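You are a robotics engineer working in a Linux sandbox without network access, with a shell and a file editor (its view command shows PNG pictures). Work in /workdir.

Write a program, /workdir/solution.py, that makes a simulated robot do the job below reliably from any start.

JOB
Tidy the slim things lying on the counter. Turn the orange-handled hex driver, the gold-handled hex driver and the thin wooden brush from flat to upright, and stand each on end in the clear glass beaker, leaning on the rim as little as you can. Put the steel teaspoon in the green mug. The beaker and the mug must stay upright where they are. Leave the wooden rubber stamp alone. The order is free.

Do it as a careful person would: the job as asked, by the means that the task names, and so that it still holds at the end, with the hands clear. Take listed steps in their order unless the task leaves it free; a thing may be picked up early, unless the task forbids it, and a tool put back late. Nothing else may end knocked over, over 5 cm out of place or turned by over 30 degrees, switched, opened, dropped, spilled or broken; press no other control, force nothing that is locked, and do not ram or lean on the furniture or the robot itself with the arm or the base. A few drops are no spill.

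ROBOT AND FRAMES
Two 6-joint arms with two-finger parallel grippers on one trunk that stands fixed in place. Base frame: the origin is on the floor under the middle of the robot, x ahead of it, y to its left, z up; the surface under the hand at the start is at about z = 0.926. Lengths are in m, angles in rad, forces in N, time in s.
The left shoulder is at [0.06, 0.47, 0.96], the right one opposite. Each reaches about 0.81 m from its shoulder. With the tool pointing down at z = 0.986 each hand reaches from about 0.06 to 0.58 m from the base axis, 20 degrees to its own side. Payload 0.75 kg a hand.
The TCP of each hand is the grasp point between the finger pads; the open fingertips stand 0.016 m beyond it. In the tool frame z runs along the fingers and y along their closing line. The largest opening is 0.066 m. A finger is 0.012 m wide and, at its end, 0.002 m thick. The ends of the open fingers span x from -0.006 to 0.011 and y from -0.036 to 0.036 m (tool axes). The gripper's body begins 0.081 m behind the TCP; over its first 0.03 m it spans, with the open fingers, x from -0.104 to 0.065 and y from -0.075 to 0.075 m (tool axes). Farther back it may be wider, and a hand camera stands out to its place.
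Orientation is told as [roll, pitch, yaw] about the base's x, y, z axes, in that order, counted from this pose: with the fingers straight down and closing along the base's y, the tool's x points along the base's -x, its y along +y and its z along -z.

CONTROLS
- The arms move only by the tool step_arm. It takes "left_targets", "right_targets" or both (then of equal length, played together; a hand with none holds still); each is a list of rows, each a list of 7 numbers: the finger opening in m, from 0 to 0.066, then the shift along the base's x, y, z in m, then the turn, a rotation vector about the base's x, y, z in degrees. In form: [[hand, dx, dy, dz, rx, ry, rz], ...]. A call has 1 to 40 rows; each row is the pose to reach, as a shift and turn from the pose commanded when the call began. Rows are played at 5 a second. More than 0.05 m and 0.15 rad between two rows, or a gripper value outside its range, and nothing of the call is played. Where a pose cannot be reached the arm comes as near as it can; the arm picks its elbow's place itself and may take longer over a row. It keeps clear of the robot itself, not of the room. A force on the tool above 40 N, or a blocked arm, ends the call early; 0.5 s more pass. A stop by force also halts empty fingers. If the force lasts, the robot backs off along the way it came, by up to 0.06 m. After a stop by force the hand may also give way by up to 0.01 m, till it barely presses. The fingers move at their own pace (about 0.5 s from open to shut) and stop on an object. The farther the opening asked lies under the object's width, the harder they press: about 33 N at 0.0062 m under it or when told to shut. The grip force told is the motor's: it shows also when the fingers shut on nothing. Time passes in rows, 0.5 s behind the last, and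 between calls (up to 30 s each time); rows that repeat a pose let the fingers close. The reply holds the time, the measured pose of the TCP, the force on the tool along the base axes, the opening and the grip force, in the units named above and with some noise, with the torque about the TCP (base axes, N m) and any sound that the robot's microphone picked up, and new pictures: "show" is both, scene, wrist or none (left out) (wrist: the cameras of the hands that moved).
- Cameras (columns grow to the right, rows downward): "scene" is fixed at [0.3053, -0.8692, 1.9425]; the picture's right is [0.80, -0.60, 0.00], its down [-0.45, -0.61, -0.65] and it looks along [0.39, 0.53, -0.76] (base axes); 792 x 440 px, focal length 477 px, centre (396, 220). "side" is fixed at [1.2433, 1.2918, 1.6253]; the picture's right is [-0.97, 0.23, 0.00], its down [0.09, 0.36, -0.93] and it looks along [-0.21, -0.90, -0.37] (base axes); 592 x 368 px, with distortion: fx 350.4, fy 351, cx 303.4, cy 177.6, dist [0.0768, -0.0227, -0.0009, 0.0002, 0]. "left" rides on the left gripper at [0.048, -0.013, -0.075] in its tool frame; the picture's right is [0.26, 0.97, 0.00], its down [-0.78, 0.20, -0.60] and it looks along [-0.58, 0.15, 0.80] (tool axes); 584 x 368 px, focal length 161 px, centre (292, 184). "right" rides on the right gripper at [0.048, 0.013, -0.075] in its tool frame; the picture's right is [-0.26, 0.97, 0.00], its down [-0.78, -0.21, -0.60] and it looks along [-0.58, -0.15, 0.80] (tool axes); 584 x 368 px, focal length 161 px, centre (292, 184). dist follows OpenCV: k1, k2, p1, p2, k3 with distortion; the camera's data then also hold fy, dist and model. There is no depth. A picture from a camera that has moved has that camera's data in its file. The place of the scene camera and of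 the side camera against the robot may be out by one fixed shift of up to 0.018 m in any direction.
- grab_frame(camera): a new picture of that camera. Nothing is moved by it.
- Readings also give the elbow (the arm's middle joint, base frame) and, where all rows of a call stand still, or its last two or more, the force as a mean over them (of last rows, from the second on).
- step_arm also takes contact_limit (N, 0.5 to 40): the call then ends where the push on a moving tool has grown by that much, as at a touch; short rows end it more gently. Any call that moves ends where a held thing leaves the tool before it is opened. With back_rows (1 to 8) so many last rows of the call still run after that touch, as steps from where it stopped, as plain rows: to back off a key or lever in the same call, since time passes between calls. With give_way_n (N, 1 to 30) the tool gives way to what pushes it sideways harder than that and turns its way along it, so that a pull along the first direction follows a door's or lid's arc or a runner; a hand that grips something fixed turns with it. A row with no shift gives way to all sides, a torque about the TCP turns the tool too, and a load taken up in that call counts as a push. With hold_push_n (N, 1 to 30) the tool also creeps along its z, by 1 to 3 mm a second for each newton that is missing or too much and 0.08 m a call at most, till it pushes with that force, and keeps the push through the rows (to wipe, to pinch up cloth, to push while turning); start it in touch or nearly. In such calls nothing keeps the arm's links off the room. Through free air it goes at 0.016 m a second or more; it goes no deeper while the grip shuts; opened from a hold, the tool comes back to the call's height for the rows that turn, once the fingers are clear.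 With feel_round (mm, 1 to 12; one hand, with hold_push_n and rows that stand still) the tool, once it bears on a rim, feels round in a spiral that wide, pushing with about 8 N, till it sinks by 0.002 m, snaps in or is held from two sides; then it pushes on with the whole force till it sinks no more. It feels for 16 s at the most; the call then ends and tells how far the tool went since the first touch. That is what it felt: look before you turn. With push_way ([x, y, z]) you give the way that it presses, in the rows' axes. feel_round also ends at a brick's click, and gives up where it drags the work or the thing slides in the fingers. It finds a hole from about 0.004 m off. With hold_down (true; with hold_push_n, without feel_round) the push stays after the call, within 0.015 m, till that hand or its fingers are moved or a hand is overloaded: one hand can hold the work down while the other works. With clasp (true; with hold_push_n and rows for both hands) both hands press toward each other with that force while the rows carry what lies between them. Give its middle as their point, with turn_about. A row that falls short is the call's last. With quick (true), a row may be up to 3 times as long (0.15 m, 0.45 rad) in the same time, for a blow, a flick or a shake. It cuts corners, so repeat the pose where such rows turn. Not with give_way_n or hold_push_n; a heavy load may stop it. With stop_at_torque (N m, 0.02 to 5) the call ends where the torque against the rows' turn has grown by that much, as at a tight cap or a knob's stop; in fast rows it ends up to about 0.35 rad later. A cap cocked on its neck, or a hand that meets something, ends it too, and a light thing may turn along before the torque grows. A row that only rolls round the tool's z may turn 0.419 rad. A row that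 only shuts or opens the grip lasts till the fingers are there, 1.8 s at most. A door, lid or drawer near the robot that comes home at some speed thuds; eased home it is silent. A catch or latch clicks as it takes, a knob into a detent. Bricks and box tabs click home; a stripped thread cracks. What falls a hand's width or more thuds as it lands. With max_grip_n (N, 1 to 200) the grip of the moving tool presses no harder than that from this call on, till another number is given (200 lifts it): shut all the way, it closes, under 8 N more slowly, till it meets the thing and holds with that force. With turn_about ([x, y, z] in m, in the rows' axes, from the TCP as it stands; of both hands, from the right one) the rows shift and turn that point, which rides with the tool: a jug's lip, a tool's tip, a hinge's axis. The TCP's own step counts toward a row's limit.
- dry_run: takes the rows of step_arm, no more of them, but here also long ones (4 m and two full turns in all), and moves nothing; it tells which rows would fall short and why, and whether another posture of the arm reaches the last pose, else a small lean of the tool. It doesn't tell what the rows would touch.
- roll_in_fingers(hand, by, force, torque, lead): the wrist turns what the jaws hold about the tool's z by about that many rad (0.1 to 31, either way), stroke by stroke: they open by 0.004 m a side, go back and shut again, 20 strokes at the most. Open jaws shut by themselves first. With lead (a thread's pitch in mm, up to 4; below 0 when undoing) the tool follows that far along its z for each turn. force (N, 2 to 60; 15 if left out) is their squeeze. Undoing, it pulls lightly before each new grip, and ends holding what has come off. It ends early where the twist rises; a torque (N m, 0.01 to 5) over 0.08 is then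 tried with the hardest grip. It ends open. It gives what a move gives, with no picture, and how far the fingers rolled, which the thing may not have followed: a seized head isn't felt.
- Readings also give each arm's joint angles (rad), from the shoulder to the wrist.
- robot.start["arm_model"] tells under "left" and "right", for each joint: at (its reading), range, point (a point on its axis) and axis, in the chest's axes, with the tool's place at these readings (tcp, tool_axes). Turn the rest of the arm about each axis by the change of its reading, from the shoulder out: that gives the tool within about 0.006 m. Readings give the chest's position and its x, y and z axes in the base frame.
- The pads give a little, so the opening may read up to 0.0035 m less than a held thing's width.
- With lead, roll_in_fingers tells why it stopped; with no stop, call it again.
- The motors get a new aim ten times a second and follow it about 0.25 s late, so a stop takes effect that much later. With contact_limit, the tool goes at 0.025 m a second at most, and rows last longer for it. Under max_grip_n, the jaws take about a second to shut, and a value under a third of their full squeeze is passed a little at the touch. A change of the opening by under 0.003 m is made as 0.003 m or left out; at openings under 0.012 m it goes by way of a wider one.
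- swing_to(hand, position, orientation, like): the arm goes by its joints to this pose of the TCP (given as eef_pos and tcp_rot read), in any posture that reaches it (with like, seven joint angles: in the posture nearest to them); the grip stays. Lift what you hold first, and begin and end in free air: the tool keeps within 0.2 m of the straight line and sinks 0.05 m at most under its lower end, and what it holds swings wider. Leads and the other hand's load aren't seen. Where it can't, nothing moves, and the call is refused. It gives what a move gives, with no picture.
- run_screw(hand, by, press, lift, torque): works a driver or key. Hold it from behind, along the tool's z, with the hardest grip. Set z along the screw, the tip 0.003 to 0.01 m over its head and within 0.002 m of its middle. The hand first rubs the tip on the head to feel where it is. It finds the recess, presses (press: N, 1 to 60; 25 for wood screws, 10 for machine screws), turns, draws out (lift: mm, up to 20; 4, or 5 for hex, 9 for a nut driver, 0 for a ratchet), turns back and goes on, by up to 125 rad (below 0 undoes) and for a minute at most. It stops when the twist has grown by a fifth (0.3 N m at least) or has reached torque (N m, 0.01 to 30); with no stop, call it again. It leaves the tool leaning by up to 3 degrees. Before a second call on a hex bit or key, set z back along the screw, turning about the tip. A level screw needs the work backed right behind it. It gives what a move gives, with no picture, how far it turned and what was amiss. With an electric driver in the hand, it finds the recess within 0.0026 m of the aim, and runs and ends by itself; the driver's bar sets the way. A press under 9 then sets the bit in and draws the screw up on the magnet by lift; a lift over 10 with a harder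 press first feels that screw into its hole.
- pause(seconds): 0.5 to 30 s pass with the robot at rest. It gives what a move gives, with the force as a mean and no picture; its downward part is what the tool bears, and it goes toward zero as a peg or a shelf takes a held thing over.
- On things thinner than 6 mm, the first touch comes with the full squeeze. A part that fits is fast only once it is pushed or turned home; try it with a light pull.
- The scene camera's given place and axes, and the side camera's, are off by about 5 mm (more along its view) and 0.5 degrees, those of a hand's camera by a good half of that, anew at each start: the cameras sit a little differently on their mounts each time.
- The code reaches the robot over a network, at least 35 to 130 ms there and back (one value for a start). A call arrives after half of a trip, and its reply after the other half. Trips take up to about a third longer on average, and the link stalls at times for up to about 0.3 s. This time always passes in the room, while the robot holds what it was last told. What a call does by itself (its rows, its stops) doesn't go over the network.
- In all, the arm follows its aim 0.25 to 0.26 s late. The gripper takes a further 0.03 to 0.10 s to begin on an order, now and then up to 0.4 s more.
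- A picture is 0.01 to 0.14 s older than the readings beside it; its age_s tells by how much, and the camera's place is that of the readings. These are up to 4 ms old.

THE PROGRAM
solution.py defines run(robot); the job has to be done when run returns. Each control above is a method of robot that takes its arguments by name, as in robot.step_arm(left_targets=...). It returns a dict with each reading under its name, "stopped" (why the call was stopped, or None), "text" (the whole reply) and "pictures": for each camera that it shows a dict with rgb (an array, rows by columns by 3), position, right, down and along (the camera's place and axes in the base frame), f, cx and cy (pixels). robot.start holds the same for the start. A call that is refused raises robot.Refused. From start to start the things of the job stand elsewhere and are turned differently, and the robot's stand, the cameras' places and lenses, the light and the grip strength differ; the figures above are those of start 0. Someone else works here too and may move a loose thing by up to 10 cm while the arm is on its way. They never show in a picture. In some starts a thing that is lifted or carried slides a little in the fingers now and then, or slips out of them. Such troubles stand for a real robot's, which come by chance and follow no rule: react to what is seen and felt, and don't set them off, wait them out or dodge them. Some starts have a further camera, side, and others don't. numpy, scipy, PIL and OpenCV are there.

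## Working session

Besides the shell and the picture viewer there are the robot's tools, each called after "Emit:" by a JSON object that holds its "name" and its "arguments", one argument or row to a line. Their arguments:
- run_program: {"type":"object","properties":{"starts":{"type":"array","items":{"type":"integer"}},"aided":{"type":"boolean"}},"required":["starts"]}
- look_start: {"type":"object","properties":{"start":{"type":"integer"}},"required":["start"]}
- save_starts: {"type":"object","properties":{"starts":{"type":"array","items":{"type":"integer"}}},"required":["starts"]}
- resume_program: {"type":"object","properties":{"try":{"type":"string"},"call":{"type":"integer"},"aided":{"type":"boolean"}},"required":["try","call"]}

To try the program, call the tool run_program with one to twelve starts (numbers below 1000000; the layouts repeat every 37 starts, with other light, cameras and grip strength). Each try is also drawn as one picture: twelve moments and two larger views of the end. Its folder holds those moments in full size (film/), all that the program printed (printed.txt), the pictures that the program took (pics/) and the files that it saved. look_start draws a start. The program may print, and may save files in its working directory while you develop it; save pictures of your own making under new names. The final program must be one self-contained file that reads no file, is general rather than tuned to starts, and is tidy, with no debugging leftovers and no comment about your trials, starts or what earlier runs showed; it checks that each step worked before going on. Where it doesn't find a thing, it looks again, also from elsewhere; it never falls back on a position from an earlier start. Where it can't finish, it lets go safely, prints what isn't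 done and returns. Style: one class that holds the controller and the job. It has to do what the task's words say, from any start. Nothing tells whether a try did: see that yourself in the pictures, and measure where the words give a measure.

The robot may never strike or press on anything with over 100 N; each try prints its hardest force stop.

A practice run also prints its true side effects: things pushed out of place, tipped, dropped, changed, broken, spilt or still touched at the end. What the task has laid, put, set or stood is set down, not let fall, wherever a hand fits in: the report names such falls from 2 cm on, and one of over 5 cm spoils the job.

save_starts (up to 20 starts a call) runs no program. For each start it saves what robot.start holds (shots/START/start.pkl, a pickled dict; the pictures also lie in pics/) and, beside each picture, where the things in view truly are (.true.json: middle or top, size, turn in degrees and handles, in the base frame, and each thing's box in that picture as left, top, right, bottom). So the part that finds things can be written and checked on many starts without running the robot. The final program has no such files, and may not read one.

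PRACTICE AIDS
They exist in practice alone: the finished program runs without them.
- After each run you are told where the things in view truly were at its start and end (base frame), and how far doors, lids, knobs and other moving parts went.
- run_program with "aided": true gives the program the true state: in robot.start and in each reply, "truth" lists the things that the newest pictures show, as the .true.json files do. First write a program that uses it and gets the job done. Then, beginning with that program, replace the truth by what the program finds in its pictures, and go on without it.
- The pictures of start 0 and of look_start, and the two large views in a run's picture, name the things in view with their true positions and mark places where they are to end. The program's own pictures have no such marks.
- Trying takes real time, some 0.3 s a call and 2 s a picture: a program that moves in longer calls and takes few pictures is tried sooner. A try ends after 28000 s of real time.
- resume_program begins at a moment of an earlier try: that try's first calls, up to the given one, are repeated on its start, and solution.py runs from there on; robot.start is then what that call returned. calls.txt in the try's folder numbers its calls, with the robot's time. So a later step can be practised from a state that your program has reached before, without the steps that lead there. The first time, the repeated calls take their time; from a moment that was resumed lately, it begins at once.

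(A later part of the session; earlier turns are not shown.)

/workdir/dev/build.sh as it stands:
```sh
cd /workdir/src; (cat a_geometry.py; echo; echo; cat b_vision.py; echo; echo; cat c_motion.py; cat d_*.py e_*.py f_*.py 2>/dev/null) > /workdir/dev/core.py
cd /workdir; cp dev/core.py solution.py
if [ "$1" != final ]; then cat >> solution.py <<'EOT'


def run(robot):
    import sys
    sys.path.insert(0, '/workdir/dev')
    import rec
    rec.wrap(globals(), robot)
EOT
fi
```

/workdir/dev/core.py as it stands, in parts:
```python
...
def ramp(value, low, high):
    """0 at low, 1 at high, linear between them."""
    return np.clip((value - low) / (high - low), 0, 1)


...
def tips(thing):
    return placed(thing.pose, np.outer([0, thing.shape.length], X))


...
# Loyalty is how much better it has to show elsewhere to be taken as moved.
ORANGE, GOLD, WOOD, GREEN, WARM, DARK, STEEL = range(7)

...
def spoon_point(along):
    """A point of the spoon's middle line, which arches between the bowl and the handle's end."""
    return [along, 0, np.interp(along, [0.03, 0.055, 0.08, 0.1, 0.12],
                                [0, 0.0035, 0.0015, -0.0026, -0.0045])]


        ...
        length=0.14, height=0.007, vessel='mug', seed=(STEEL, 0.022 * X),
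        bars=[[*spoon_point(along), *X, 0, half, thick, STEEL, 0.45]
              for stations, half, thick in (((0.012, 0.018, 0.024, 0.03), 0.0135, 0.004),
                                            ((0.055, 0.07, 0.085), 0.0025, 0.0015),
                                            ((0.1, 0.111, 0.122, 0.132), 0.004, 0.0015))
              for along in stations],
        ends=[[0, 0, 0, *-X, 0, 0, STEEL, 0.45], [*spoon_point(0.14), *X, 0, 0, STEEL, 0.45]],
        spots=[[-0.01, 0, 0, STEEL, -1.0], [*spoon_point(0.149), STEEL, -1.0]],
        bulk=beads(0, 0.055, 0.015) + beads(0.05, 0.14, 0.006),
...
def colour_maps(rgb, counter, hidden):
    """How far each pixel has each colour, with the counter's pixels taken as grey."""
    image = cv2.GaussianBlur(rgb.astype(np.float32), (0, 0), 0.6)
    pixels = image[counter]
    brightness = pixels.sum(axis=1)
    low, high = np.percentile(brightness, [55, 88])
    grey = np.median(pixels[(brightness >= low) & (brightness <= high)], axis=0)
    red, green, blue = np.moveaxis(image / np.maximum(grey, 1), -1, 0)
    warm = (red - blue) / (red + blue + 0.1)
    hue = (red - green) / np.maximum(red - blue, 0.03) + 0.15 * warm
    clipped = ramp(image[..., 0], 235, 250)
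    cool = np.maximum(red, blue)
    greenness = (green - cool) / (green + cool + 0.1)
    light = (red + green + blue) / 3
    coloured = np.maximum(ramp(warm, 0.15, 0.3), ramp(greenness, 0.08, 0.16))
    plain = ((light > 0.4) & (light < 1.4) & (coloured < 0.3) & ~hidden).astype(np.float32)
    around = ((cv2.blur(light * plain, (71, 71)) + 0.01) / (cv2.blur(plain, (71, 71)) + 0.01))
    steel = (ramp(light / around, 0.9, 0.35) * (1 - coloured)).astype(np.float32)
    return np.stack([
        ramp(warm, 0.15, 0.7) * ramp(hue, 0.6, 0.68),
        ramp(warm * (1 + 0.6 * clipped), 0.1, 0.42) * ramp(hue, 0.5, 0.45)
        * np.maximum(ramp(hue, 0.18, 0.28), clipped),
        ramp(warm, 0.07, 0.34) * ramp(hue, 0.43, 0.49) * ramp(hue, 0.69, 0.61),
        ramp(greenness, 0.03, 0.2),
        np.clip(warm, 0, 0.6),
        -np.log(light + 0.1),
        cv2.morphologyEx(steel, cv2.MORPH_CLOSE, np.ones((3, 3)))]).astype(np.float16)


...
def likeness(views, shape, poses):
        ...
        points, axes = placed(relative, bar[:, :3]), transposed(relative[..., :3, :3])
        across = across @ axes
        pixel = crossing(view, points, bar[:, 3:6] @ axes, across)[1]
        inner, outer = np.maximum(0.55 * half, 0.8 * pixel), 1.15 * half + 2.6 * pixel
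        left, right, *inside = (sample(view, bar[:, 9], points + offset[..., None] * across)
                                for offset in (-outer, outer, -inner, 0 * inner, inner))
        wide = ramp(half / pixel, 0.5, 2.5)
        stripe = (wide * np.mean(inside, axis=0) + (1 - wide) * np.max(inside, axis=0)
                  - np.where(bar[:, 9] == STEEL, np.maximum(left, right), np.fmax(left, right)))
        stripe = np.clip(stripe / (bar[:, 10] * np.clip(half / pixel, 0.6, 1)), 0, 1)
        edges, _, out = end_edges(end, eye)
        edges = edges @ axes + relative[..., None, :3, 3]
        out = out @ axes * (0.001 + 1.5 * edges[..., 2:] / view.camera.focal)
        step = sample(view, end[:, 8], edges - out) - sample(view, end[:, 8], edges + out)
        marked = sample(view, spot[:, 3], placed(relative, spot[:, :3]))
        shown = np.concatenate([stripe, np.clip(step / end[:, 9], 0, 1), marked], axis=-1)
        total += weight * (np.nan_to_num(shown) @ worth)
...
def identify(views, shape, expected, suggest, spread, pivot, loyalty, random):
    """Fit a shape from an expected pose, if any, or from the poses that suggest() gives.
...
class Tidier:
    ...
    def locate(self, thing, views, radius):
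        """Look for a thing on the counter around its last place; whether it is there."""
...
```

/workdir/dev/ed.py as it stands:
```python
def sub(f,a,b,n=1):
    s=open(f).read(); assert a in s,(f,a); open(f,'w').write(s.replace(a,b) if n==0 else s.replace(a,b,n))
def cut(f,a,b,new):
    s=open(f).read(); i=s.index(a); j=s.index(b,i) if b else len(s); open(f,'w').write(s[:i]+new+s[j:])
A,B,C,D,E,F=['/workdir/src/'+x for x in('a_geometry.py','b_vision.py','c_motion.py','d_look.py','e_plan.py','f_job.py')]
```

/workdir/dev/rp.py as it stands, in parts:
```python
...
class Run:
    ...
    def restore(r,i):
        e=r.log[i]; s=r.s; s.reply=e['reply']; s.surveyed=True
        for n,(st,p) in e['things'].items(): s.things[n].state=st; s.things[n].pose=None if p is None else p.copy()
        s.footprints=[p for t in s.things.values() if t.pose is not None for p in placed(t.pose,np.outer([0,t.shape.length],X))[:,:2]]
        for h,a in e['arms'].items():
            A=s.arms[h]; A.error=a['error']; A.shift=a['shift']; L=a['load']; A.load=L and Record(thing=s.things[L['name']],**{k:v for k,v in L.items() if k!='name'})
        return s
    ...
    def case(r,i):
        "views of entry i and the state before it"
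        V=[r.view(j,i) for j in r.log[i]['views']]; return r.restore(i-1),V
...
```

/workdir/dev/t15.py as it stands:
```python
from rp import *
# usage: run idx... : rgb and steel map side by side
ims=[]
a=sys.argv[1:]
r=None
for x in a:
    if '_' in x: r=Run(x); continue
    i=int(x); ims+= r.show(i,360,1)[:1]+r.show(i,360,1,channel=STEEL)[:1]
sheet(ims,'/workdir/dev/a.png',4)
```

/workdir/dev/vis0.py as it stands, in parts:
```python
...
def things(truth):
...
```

View /workdir/dev/a.png

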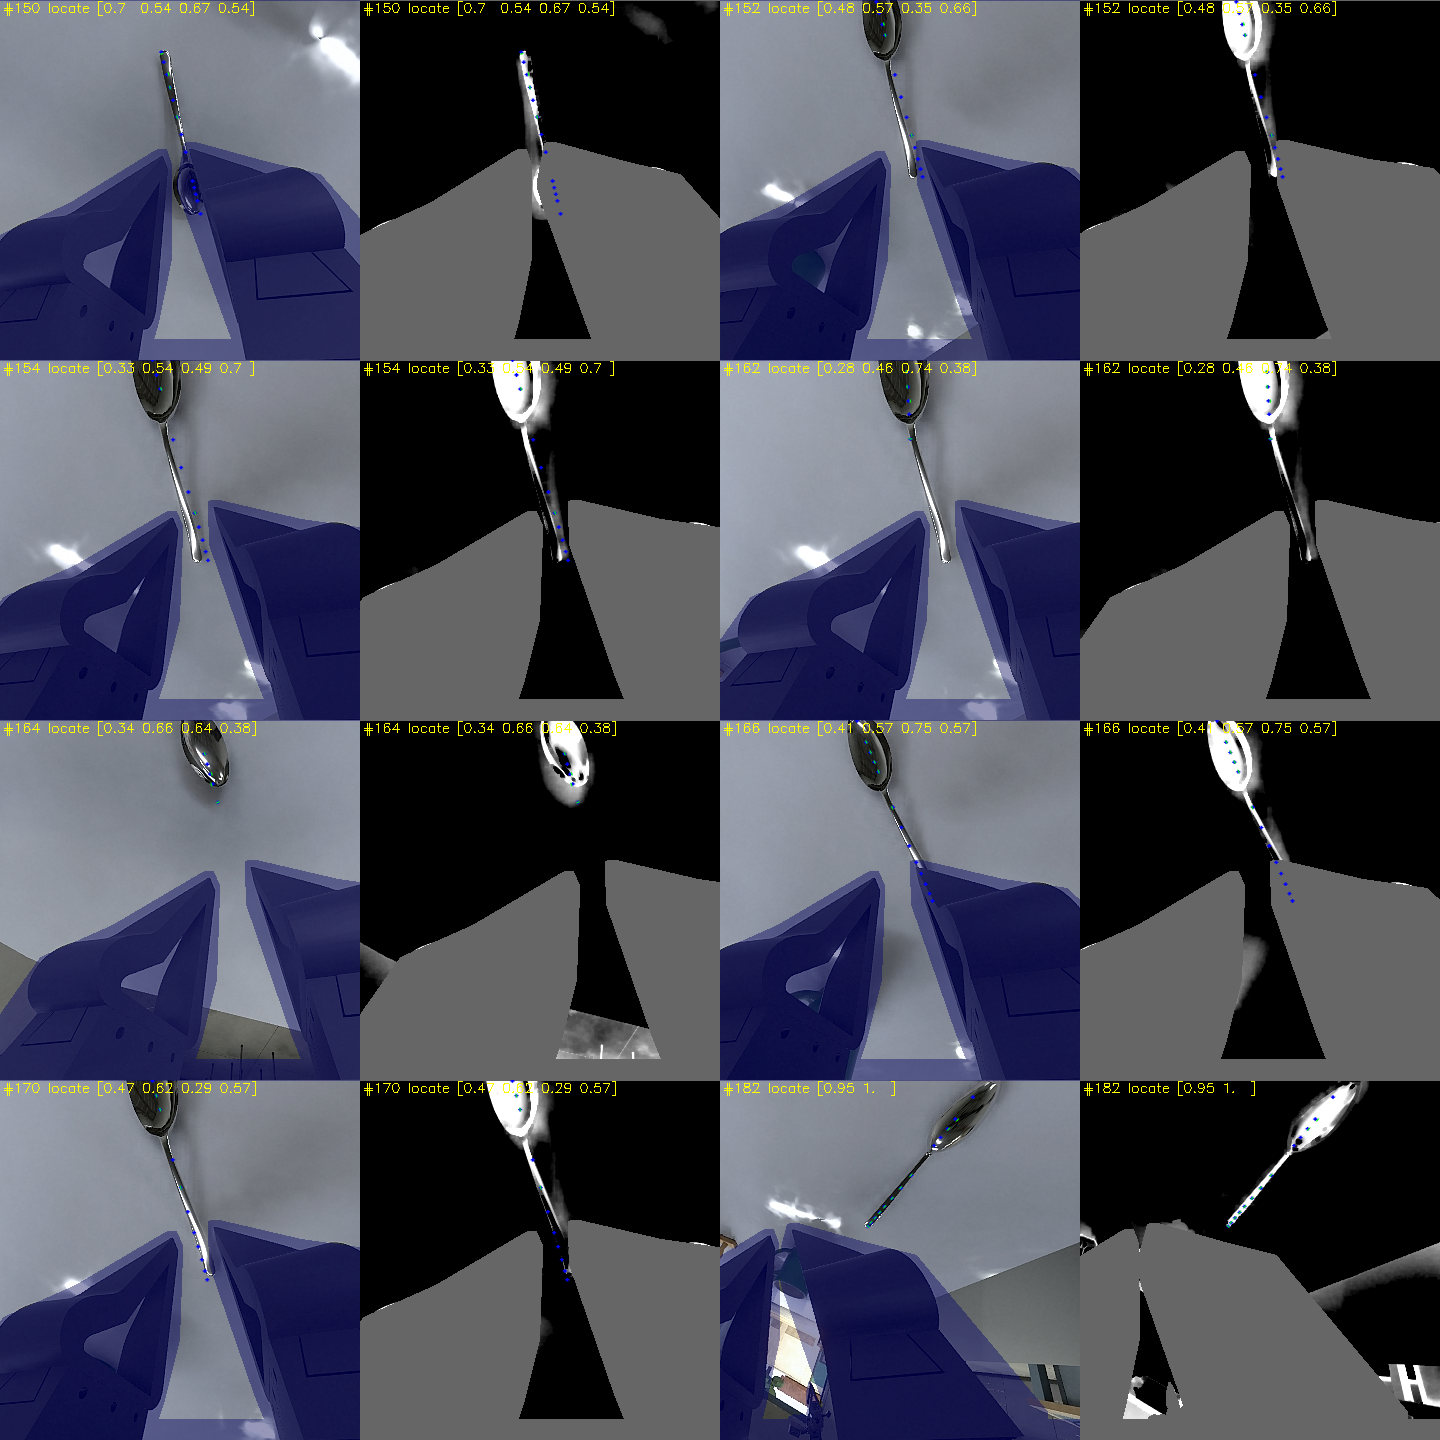

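```bash
cd /workdir; OMP_NUM_THREADS=1 python dev/t15.py 020_start59 122 124 126 128 130 132 134 136 2>&1 | tail -3; awk '$1>=196 && $1<=225' runs/020_start59/trace.txt | cut -c1-170; cat dev/t12.py
```

```text
196 #119 locate spoon True [0.83 0.54] [ 0.6574 -0.1753  0.933 ] [ 0.035 -0.999  0.   ]
197 grip right 0.0253 0.026 tipz 20.5
199 glide right [ 0.656 -0.249  0.95 ] err [-0.4  0.4 -3.4] [ 0.3  0.2 -0.2] tipz 4.3 F [12.4, 2.7, 9.5]
201 glide right [ 0.657 -0.247  0.943] err [ 1.6 -1.   3. ] [-0.  -0.6 -0.2] tipz 4.3 F [11.5, -1.1, 15.1]
202 grip right 0.0 0.0018 tipz 2.6
203 glide right [ 0.651 -0.256  0.989] err [-0.1 -0.3 -0.9] [-0.3 -0.3  0.1] tipz 45.6 F [5.6, 2.4, -6.4]
219 glide right [ 0.584 -0.234  0.955] err [ 0.4 -1.  -3.2] [-0.1 -0.  -0. ] tipz 9.7 F [19.9, 12.6, -1.7]
221 glide right [ 0.588 -0.237  0.946] err [0.8 0.7 0.2] [ 0.4 -0.2  0.3] tipz 4.4 F [23.8, 15.9, 1.7]
223 grip right 0.0136 0.0137 tipz 5.3
224 glide right [ 0.568 -0.222  0.989] err [-0.6  1.3 -0. ] [0.2 0.2 0.3] tipz 47.0 F [6.3, 3.2, -6.1]
225 #122 locate spoon True [0.13 0.54 0.67 0.7 ] [ 0.5039 -0.2343  0.933 ] [ 0.994 -0.113  0.   ]
225 PRINT spoon: it has been moved
225 plan spoon right 5.3 s70 p-10 r7  shift
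"replay the vision calls of a run with the current code"
from rp import *
import resource
r=Run(sys.argv[1]); pat=sys.argv[2] if len(sys.argv)>2 else ''; top=int(sys.argv[3]) if len(sys.argv)>3 else 9999
for i,e in enumerate(r.log[:top]):
    if e['kind'] in('locate','measure','inspect') and pat in e['kind']+' '+e['name'] and len(e['views'])<6:
        s,V=r.case(i); t=s.things[e['name']]; t0=time.time()
        if e['kind']=='locate': ok=s.locate(t,V,*e['args'])
        elif e['kind']=='inspect': ok=s.inspect(t,V)
        else: ok=s.measure([h for h,a in s.arms.items() if a.load][0],V)
        old=e['things'][e['name']][1]
        print(i,e['kind'],e['name'],bool(e['ok']),np.round(e['like'],2),'->',bool(ok),np.round(identify.log,2).ravel(),((t.pose-old)[:3,3]*1e3).round(1),'%.1fs'%(time.time()-t0))
```

View /workdir/dev/a.png

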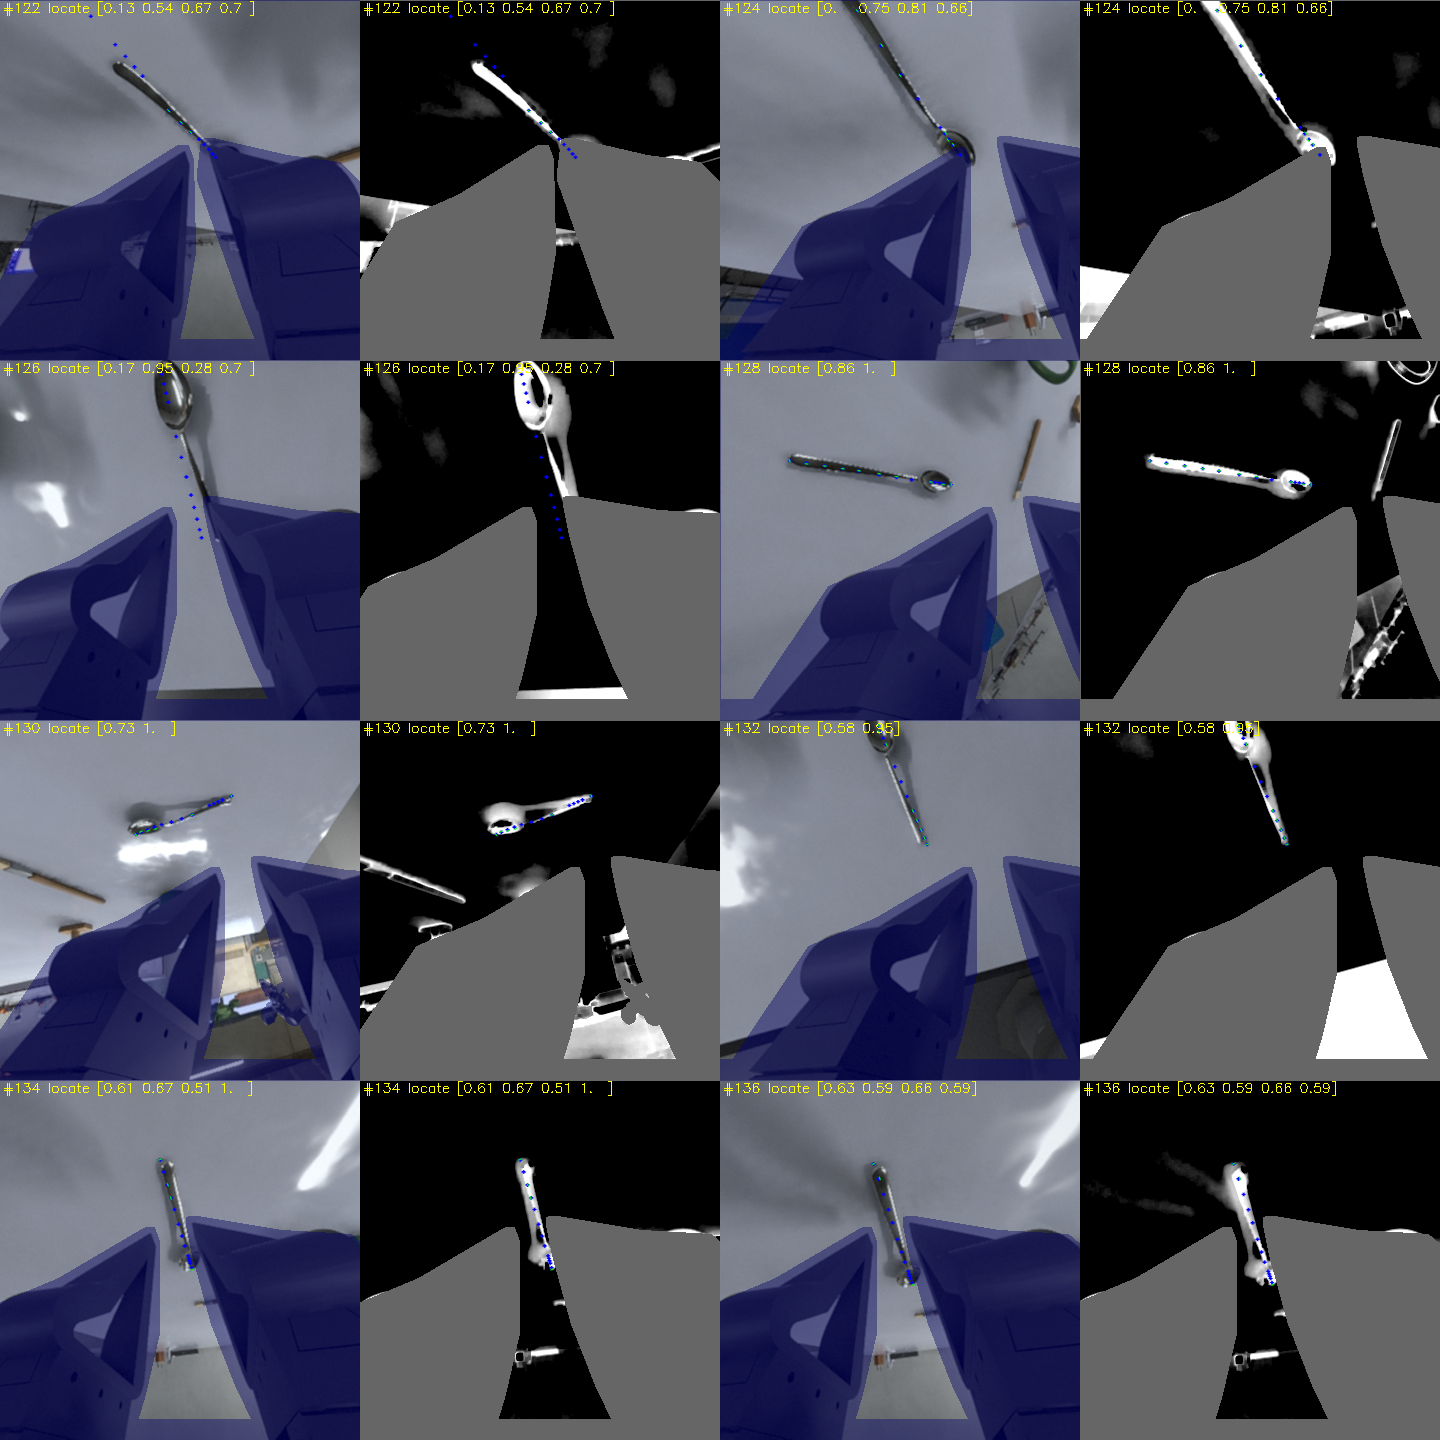

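```bash
cd /workdir; cp dev/core.py dev/core_020.py; cat dev/off.py | head -60; cat > /tmp/e.py <<'EOF'
from ed import *
sub(B,"ORANGE, GOLD, WOOD, GREEN, WARM, DARK, STEEL = range(7)","ORANGE, GOLD, WOOD, GREEN, WARM, DARK, STEEL, SHINY = range(8)")
sub(B,"""        bars=[[*spoon_point(along), *X, 0, half, thick, STEEL, 0.45]
              for stations, half, thick in (((0.012, 0.018, 0.024, 0.03), 0.0135, 0.004),
                                            ((0.055, 0.07, 0.085), 0.0025, 0.0015),
                                            ((0.1, 0.111, 0.122, 0.132), 0.004, 0.0015))
              for along in stations],
        ends=[[0, 0, 0, *-X, 0, 0, STEEL, 0.45], [*spoon_point(0.14), *X, 0, 0, STEEL, 0.45]],
""","""        bars=[[*spoon_point(along), *X, 0, *section, 0.45]
              for stations, *section in (((0.012, 0.018, 0.024, 0.03), 0.0135, 0.004, STEEL),
                                         ((0.055, 0.07, 0.085), 0.0025, 0.0015, SHINY),
                                         ((0.1, 0.111, 0.122, 0.132), 0.004, 0.0015, SHINY))
              for along in stations],
        ends=[[0, 0, 0, *-X, 0, 0, STEEL, 0.45], [*spoon_point(0.14), *X, 0, 0, SHINY, 0.45]],
""")
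sub(B,"""    steel = (ramp(light / around, 0.9, 0.35) * (1 - coloured)).astype(np.float32)
""","""    steel = ramp(light / around, 0.9, 0.35) * (1 - coloured)
    shiny = np.maximum(steel, ramp(light / around, 1.1, 1.6) * (1 - coloured))
""")
sub(B,"""        cv2.morphologyEx(steel, cv2.MORPH_CLOSE, np.ones((3, 3)))]).astype(np.float16)
""","""        *(cv2.morphologyEx(metal.astype(np.float32), cv2.MORPH_CLOSE, np.ones((3, 3)))
          for metal in (steel, shiny))]).astype(np.float16)
""")
sub(B,"bar[:, 9] == STEEL","bar[:, 9] >= STEEL")
EOF
PYTHONPATH=dev python /tmp/e.py; sh dev/build.sh; export OMP_NUM_THREADS=1; (python dev/t12.py 020_start50 spoon > /tmp/a.txt & python dev/t12.py 020_start59 spoon > /tmp/b.txt; wait); cat /tmp/a.txt /tmp/b.txt | cut -c1-150
```

```text
import sys,pickle,glob,time; sys.path.insert(0,'/workdir/dev')
from core import *
class Fake:
    def __init__(s,D): s.start=D['start']; s.cur=None
    def grab_frame(s,camera): return dict(pictures={camera:s.cur['pic']})
def load(f):
    D=pickle.load(open(f,'rb')); r=Fake(D); s=Tidier(r); V=[]
    for l in D['log']:
        r.cur=l; s.reply=l['reply']; v=s.snapshot(l['hand']); v.rgb=l['pic']['rgb']; v.tag=l['tag']; v.width=s.width(l['hand']); V.append(v)
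    return s,V,truths(D['truth'])
def truths(T):
    out={}
    for t in T:
        C=np.array(t['centre']); y=np.radians(t['yaw']); n=t['name']
        if n=='hex driver': out['d%d'%sum(k[0]=='d' for k in out)]=np.r_[(C-0.0825*level(y+np.pi/2))[:2],y+np.pi/2]
        if n=='lacquer brush': out['brush']=np.r_[(C-0.0795*level(y))[:2],y]
        if n=='teaspoon': out['spoon']=np.r_[(C+0.07*level(y))[:2],y+np.pi]
        if n=='lab beaker': out['beaker']=np.r_[(C+0.002*level(y))[:2],y]
        if n=='mug': out['mug']=np.r_[(C-0.019*level(y))[:2],y]
        if 'stamp' in n: out['stamp']=np.r_[C[:2],y]
    return out
def err(name,pose,T):
    p=np.r_[pose[:2,3],heading(pose[:3,0])]; ks=[k for k in T if k==name or ('driver' in name and k[0]=='d')]
    if not ks: return np.full(3,np.nan)
    e=min((p-T[k] for k in ks),key=lambda e:np.hypot(*e[:2])); e[2]=(e[2]+np.pi)%(2*np.pi)-np.pi
    if name=='beaker': e[2]=0
    if name=='stamp': e[2]=(e[2]+np.pi/2)%np.pi-np.pi/2
    return e*[1000,1000,57.3]
def draw(v,items,marks=(),scale=2):
    im=cv2.resize((255*(v.rgb[...,::-1]/255.)**0.75).astype(np.uint8),None,fx=scale,fy=scale,interpolation=cv2.INTER_CUBIC)
    P=lambda u:tuple(np.int32((u+0.5)*scale*16))
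    for name,pose,txt in items:
        sh=SHAPES[name]; pts=np.r_[sh.bars[:,:3],sh.spots[sh.spots[:,4]>0,:3],sh.ends[:,:3]]; u,d=project(v.camera,placed(pose,pts))
        for p in u[d>0.02]: cv2.circle(im,P(p),20,(255,0,0),-1,cv2.LINE_AA,4)
        if d[0]>0.02 and txt: cv2.putText(im,txt,tuple(np.int32(np.clip(u[0]*scale,0,2000))+[5,12]),0,0.45,(0,255,255),1)
    for m in marks:
        for r in m:
            t=np.array([-r[6],r[5]])*1.5; cv2.line(im,P(r[3:5]-t),P(r[3:5]+t),(0,255,0),1,cv2.LINE_AA,4)
    return im
def sheet(ims,out,cols=3):
    while len(ims)%cols: ims.append(np.zeros_like(ims[0]))
    cv2.imwrite(out,np.vstack([np.hstack(ims[i:i+cols]) for i in range(0,len(ims),cols)]))
145 locate spoon True [0.62 0.67 0.57 0.67] -> True [0.91 0.67] [-0.3 -1.   0. ] 0.0s
147 locate spoon True [0.7  0.67 0.69 0.67] -> True [0.86 0.67] [-0.8  1.   0. ] 0.0s
150 locate spoon True [0.7  0.54 0.67 0.54] -> True [0.82 0.54] [-2.  -2.1  0. ] 0.0s
152 locate spoon True [0.48 0.57 0.35 0.66] -> True [0.92 0.7 ] [1.  0.4 0. ] 0.0s
154 locate spoon False [0.33 0.54 0.49 0.7 ] -> True [0.17 0.54 0.73 0.79] [-6.8  2.8  0. ] 0.1s
156 locate spoon True [1. 1.] -> True [1. 1.] [ 0.1 -0.1  0. ] 0.1s
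158 locate spoon True [0.81 1.  ] -> True [0.89 1.  ] [-1.1  0.3  0. ] 0.2s
160 locate spoon True [0.48 0.57 0.46 0.66] -> True [0.89 0.7 ] [-1.3 -1.4  0. ] 0.0s
162 locate spoon True [0.28 0.46 0.74 0.38] -> True [0.18 0.54 0.83 0.62] [ 35.5 -37.    0. ] 0.1s
164 locate spoon True [0.34 0.66 0.64 0.38] -> False [0.34 0.66 0.56 0.38] [-28.9  52.1   0. ] 0.1s
166 locate spoon True [0.41 0.57 0.75 0.57] -> True [0.58 0.57 0.86 0.66] [ 2.3 -2.1  0. ] 0.1s
168 locate spoon True [0.62 0.57 0.55 0.57] -> True [0.82 0.57] [0.4 0.3 0. ] 0.0s
170 locate spoon True [0.47 0.62 0.29 0.57] -> True [0.82 0.54] [ 3.  -1.3  0. ] 0.0s
172 locate spoon True [0.76 1.  ] -> True [1. 1.] [ 0.5 -0.4  0. ] 0.1s
174 locate spoon True [1. 1.] -> True [1. 1.] [-0.2 -1.1  0. ] 0.1s
176 locate spoon True [0.91 0.7 ] -> True [0.9 0.7] [-0.6  0.9  0. ] 0.0s
178 locate spoon True [0.68 0.62 0.73 0.7 ] -> True [0.85 0.54] [-0.2  1.5  0. ] 0.0s
180 locate spoon True [0.79 1.  ] -> True [0.86 1.  ] [ 3.4 10.8  0. ] 0.1s
182 locate spoon True [0.95 1.  ] -> True [0.89 1.  ] [0.9 2.4 0. ] 0.1s
184 locate spoon True [0.61 0.62 0.95 0.79] -> True [0.61 0.62 0.95 0.79] [0.1 2.2 0. ] 0.1s
186 locate spoon True [0.85 0.54] -> True [0.78 0.54] [-0.5 -1.1  0. ] 0.0s
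190 measure spoon False [0.4  0.7  0.51 0.62] -> False [0.4  0.7  0.42 0.62] [0. 0. 0.] 0.1s
117 locate spoon True [0.85 0.54] -> True [0.85 0.54] [0. 0. 0.] 0.0s
119 locate spoon True [0.83 0.54] -> True [0.83 0.54] [0. 0. 0.] 0.0s
122 locate spoon True [0.13 0.54 0.67 0.7 ] -> True [0.13 0.54 0.66 0.62] [10.9 -2.1  0. ] 0.1s
124 locate spoon True [0.   0.75 0.81 0.66] -> True [0.   0.75 0.82 0.66] [ 0.1 -0.1  0. ] 0.1s
126 locate spoon False [0.17 0.95 0.28 0.7 ] -> False [0.17 0.95 0.52 0.62] [0. 0. 0.] 0.1s
128 locate spoon True [0.86 1.  ] -> True [0.89 1.  ] [-0.  -0.4  0. ] 0.1s
130 locate spoon True [0.73 1.  ] -> True [0.67 1.  ] [0.3 7.3 0. ] 0.1s
132 locate spoon True [0.58 0.95] -> True [0.6  0.87] [2.1 4.4 0. ] 0.1s
134 locate spoon True [0.61 0.67 0.51 1.  ] -> False [0.11 0.67 0.42 1.  ] [-1.  -0.4  0. ] 0.1s
136 locate spoon True [0.63 0.59 0.66 0.59] -> True [0.54 0.51 0.48 0.43] [0.  0.5 0. ] 0.1s
140 measure spoon True [0.6  0.84 0.61 0.84] -> True [0.6  0.84 0.6  0.84] [0. 0. 0.] 0.1s
```

```bash
cd /workdir; cat > dev/t16.py <<'EOF'
"survey views: multi-view spoon result, and single-view searches for each slim thing"
from rp import *
import collections
tot=collections.Counter()
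for run in sys.argv[2:]:
    r=Run(run)
    idx=[i for i,e in enumerate(r.log) if e['kind']=='locate' and e['name']=='spoon' and len(e['views'])>10][0]
    s,V=r.case(idx); t=s.things['spoon']; ok=s.locate(t,V,0.8); old=r.log[idx]['things']['spoon'][1]
    line='%s %s %s d=%s |'%(run,np.round(r.log[idx]['like'],2),np.round(identify.log,2).ravel(),((t.pose-old)[:2,3]*1e3).round(1))
    for n in sys.argv[1].split(','):
        n={'o':'orange driver','g':'gold driver','b':'brush','s':'spoon'}[n]
        for v in V:
            s=r.restore(idx); t=s.things[n]; ref=tips(t); t.state='lost'
            ok=s.locate(t,[v],0.2)
            if ok:
                like,seen=identify.log[-1]; d=np.linalg.norm(tips(t)-ref,axis=1).max(); f=np.linalg.norm(tips(t)[::-1]-ref,axis=1).max()
                k='good' if d<0.02 else 'flip' if f<0.06 else 'off' if d<0.06 else 'false'
                tot[n,k,'seen>.8' if seen>0.8 else 'seen>.5' if seen>0.5 else 'low']+=1
                if k!='good': line+=' %s#%d %s %.2f/%.2f'%(n[:2],v.index,k,like,seen)
    print(line,flush=True)
for k in sorted(tot): print(k,tot[k])
EOF
export OMP_NUM_THREADS=1; (python dev/t16.py s,b,o,g 020_start4{8,9} 020_start5{0,1,2,3,4,5,6,7} > /tmp/a.txt & python dev/t16.py s,b,o,g 020_start5{8,9} 019_start4{0,1,2,3,4,5,6,7} > /tmp/b.txt; wait); cat /tmp/a.txt /tmp/b.txt | cut -c1-330
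```

```text
020_start48 [0.84 4.61] [0.83 4.68] d=[ 1.  -2.1] | sp#9 false 0.71/0.38 sp#10 false 0.75/0.38 br#3 flip 0.58/0.59
020_start49 [0.96 3.99] [0.97 3.99] d=[-0.4  0. ] | sp#5 flip 0.66/0.46 br#10 false 0.74/0.36 br#11 false 0.58/0.50 or#15 off 0.53/1.00 or#16 off 0.62/1.00 go#13 off 0.78/0.41
020_start50 [0.88 3.47] [0.93 3.46] d=[-1.9  1.5] | br#9 off 0.70/0.32
020_start51 [0.92 4.97] [0.94 4.99] d=[0.  0.3] | sp#0 flip 0.63/1.00 sp#9 flip 0.80/1.00 sp#10 flip 0.78/1.00 br#10 false 0.51/0.41
020_start52 [0.82 5.08] [0.8 5.1] d=[-0.5  0.1] | sp#2 false 0.55/1.00 sp#11 false 0.59/0.79 br#11 off 0.83/0.50 go#16 flip 0.46/1.00
020_start53 [0.81 4.86] [0.85 4.85] d=[ 0.1 -0.2] | sp#4 flip 0.66/0.46 br#11 false 0.57/0.32 or#2 off 0.49/0.79
020_start54 [0.77 4.83] [0.86 4.83] d=[ 0.  -0.6] | sp#10 false 0.69/0.79 go#2 false 0.55/0.32 go#12 false 0.73/0.83
020_start55 [0.92 3.91] [0.94 3.91] d=[-0.1  0.2] | br#0 flip 0.74/0.36
020_start56 [0.96 6.02] [0.97 6.05] d=[ 0.1 -0.1] | sp#0 false 0.75/0.38 sp#4 flip 0.65/0.54 br#9 flip 0.91/0.68 br#12 flip 0.49/0.59
020_start57 [0.86 3.21] [0.91 3.22] d=[-0.3  0.3] | sp#1 flip 0.83/0.70 sp#5 flip 0.74/0.62 sp#12 flip 0.81/0.62 or#1 false 0.63/1.00
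('brush', 'false', 'low') 4
('brush', 'flip', 'low') 1
('brush', 'flip', 'seen>.5') 3
('brush', 'good', 'low') 5
('brush', 'good', 'seen>.5') 12
('brush', 'good', 'seen>.8') 76
('brush', 'off', 'low') 2
('gold driver', 'false', 'low') 1
('gold driver', 'false', 'seen>.8') 1
('gold driver', 'flip', 'seen>.8') 1
('gold driver', 'good', 'low') 4
('gold driver', 'good', 'seen>.5') 13
('gold driver', 'good', 'seen>.8') 73
('gold driver', 'off', 'low') 1
('orange driver', 'false', 'seen>.8') 1
('orange driver', 'good', 'low') 5
('orange driver', 'good', 'seen>.5') 8
('orange driver', 'good', 'seen>.8') 91
('orange driver', 'off', 'seen>.5') 1
('orange driver', 'off', 'seen>.8') 2
('spoon', 'false', 'low') 3
('spoon', 'false', 'seen>.5') 2
('spoon', 'false', 'seen>.8') 1
('spoon', 'flip', 'low') 2
('spoon', 'flip', 'seen>.5') 4
('spoon', 'flip', 'seen>.8') 3
('spoon', 'good', 'low') 6
('spoon', 'good', 'seen>.5') 19
('spoon', 'good', 'seen>.8') 53
020_start58 [0.94 2.33] [0.95 2.4 ] d=[ 0.2 -1.1] | sp#11 false 0.61/0.62 sp#12 false 0.48/1.00 sp#16 flip 0.58/0.38
020_start59 [0.93 4.31] [0.94 4.31] d=[0.  0.2] | sp#3 flip 0.65/0.38 br#11 off 0.55/0.41 or#4 off 0.75/0.41 go#13 off 0.63/0.35
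019_start40 [0.97 6.79] [0.96 6.66] d=[-0.1  0.1] | br#5 off 0.70/0.32
019_start41 [0.93 5.19] [0.96 5.17] d=[-0.   0.2] | sp#1 flip 0.54/0.79
019_start42 [0.97 6.51] [0.97 6.52] d=[-0.1  0.4] | br#5 off 0.70/0.32
019_start43 [0.91 4.52] [0.94 4.51] d=[ 0.3 -0.2] | sp#10 flip 0.83/1.00
019_start44 [0.9  5.52] [0.91 5.52] d=[-0.   0.2] | sp#13 false 0.75/0.38
019_start45 [0.87 5.06] [0.89 5.04] d=[-0.  -0.1] | sp#4 flip 0.73/0.38 or#11 false 0.74/0.41
019_start46 [0.9  4.25] [0.9  4.22] d=[-0.3  0.1] | sp#4 false 0.52/0.38 br#11 off 0.63/0.41
019_start47 [0.86 3.68] [0.91 3.68] d=[0.6 0.3] | sp#10 flip 0.59/0.46 sp#13 flip 0.77/0.62 sp#14 flip 0.72/0.62 sp#16 flip 0.65/0.38
('brush', 'good', 'low') 2
('brush', 'good', 'seen>.5') 14
('brush', 'good', 'seen>.8') 91
('brush', 'off', 'low') 4
('gold driver', 'good', 'low') 1
('gold driver', 'good', 'seen>.5') 9
('gold driver', 'good', 'seen>.8') 76
('gold driver', 'off', 'low') 1
('orange driver', 'false', 'low') 1
('orange driver', 'good', 'low') 1
('orange driver', 'good', 'seen>.5') 16
('orange driver', 'good', 'seen>.8') 85
('orange driver', 'off', 'low') 1
('spoon', 'false', 'low') 2
('spoon', 'false', 'seen>.5') 1
('spoon', 'false', 'seen>.8') 1
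('spoon', 'flip', 'low') 5
('spoon', 'flip', 'seen>.5') 3
('spoon', 'flip', 'seen>.8') 1
('spoon', 'good', 'low') 4
('spoon', 'good', 'seen>.5') 12
('spoon', 'good', 'seen>.8') 70
```

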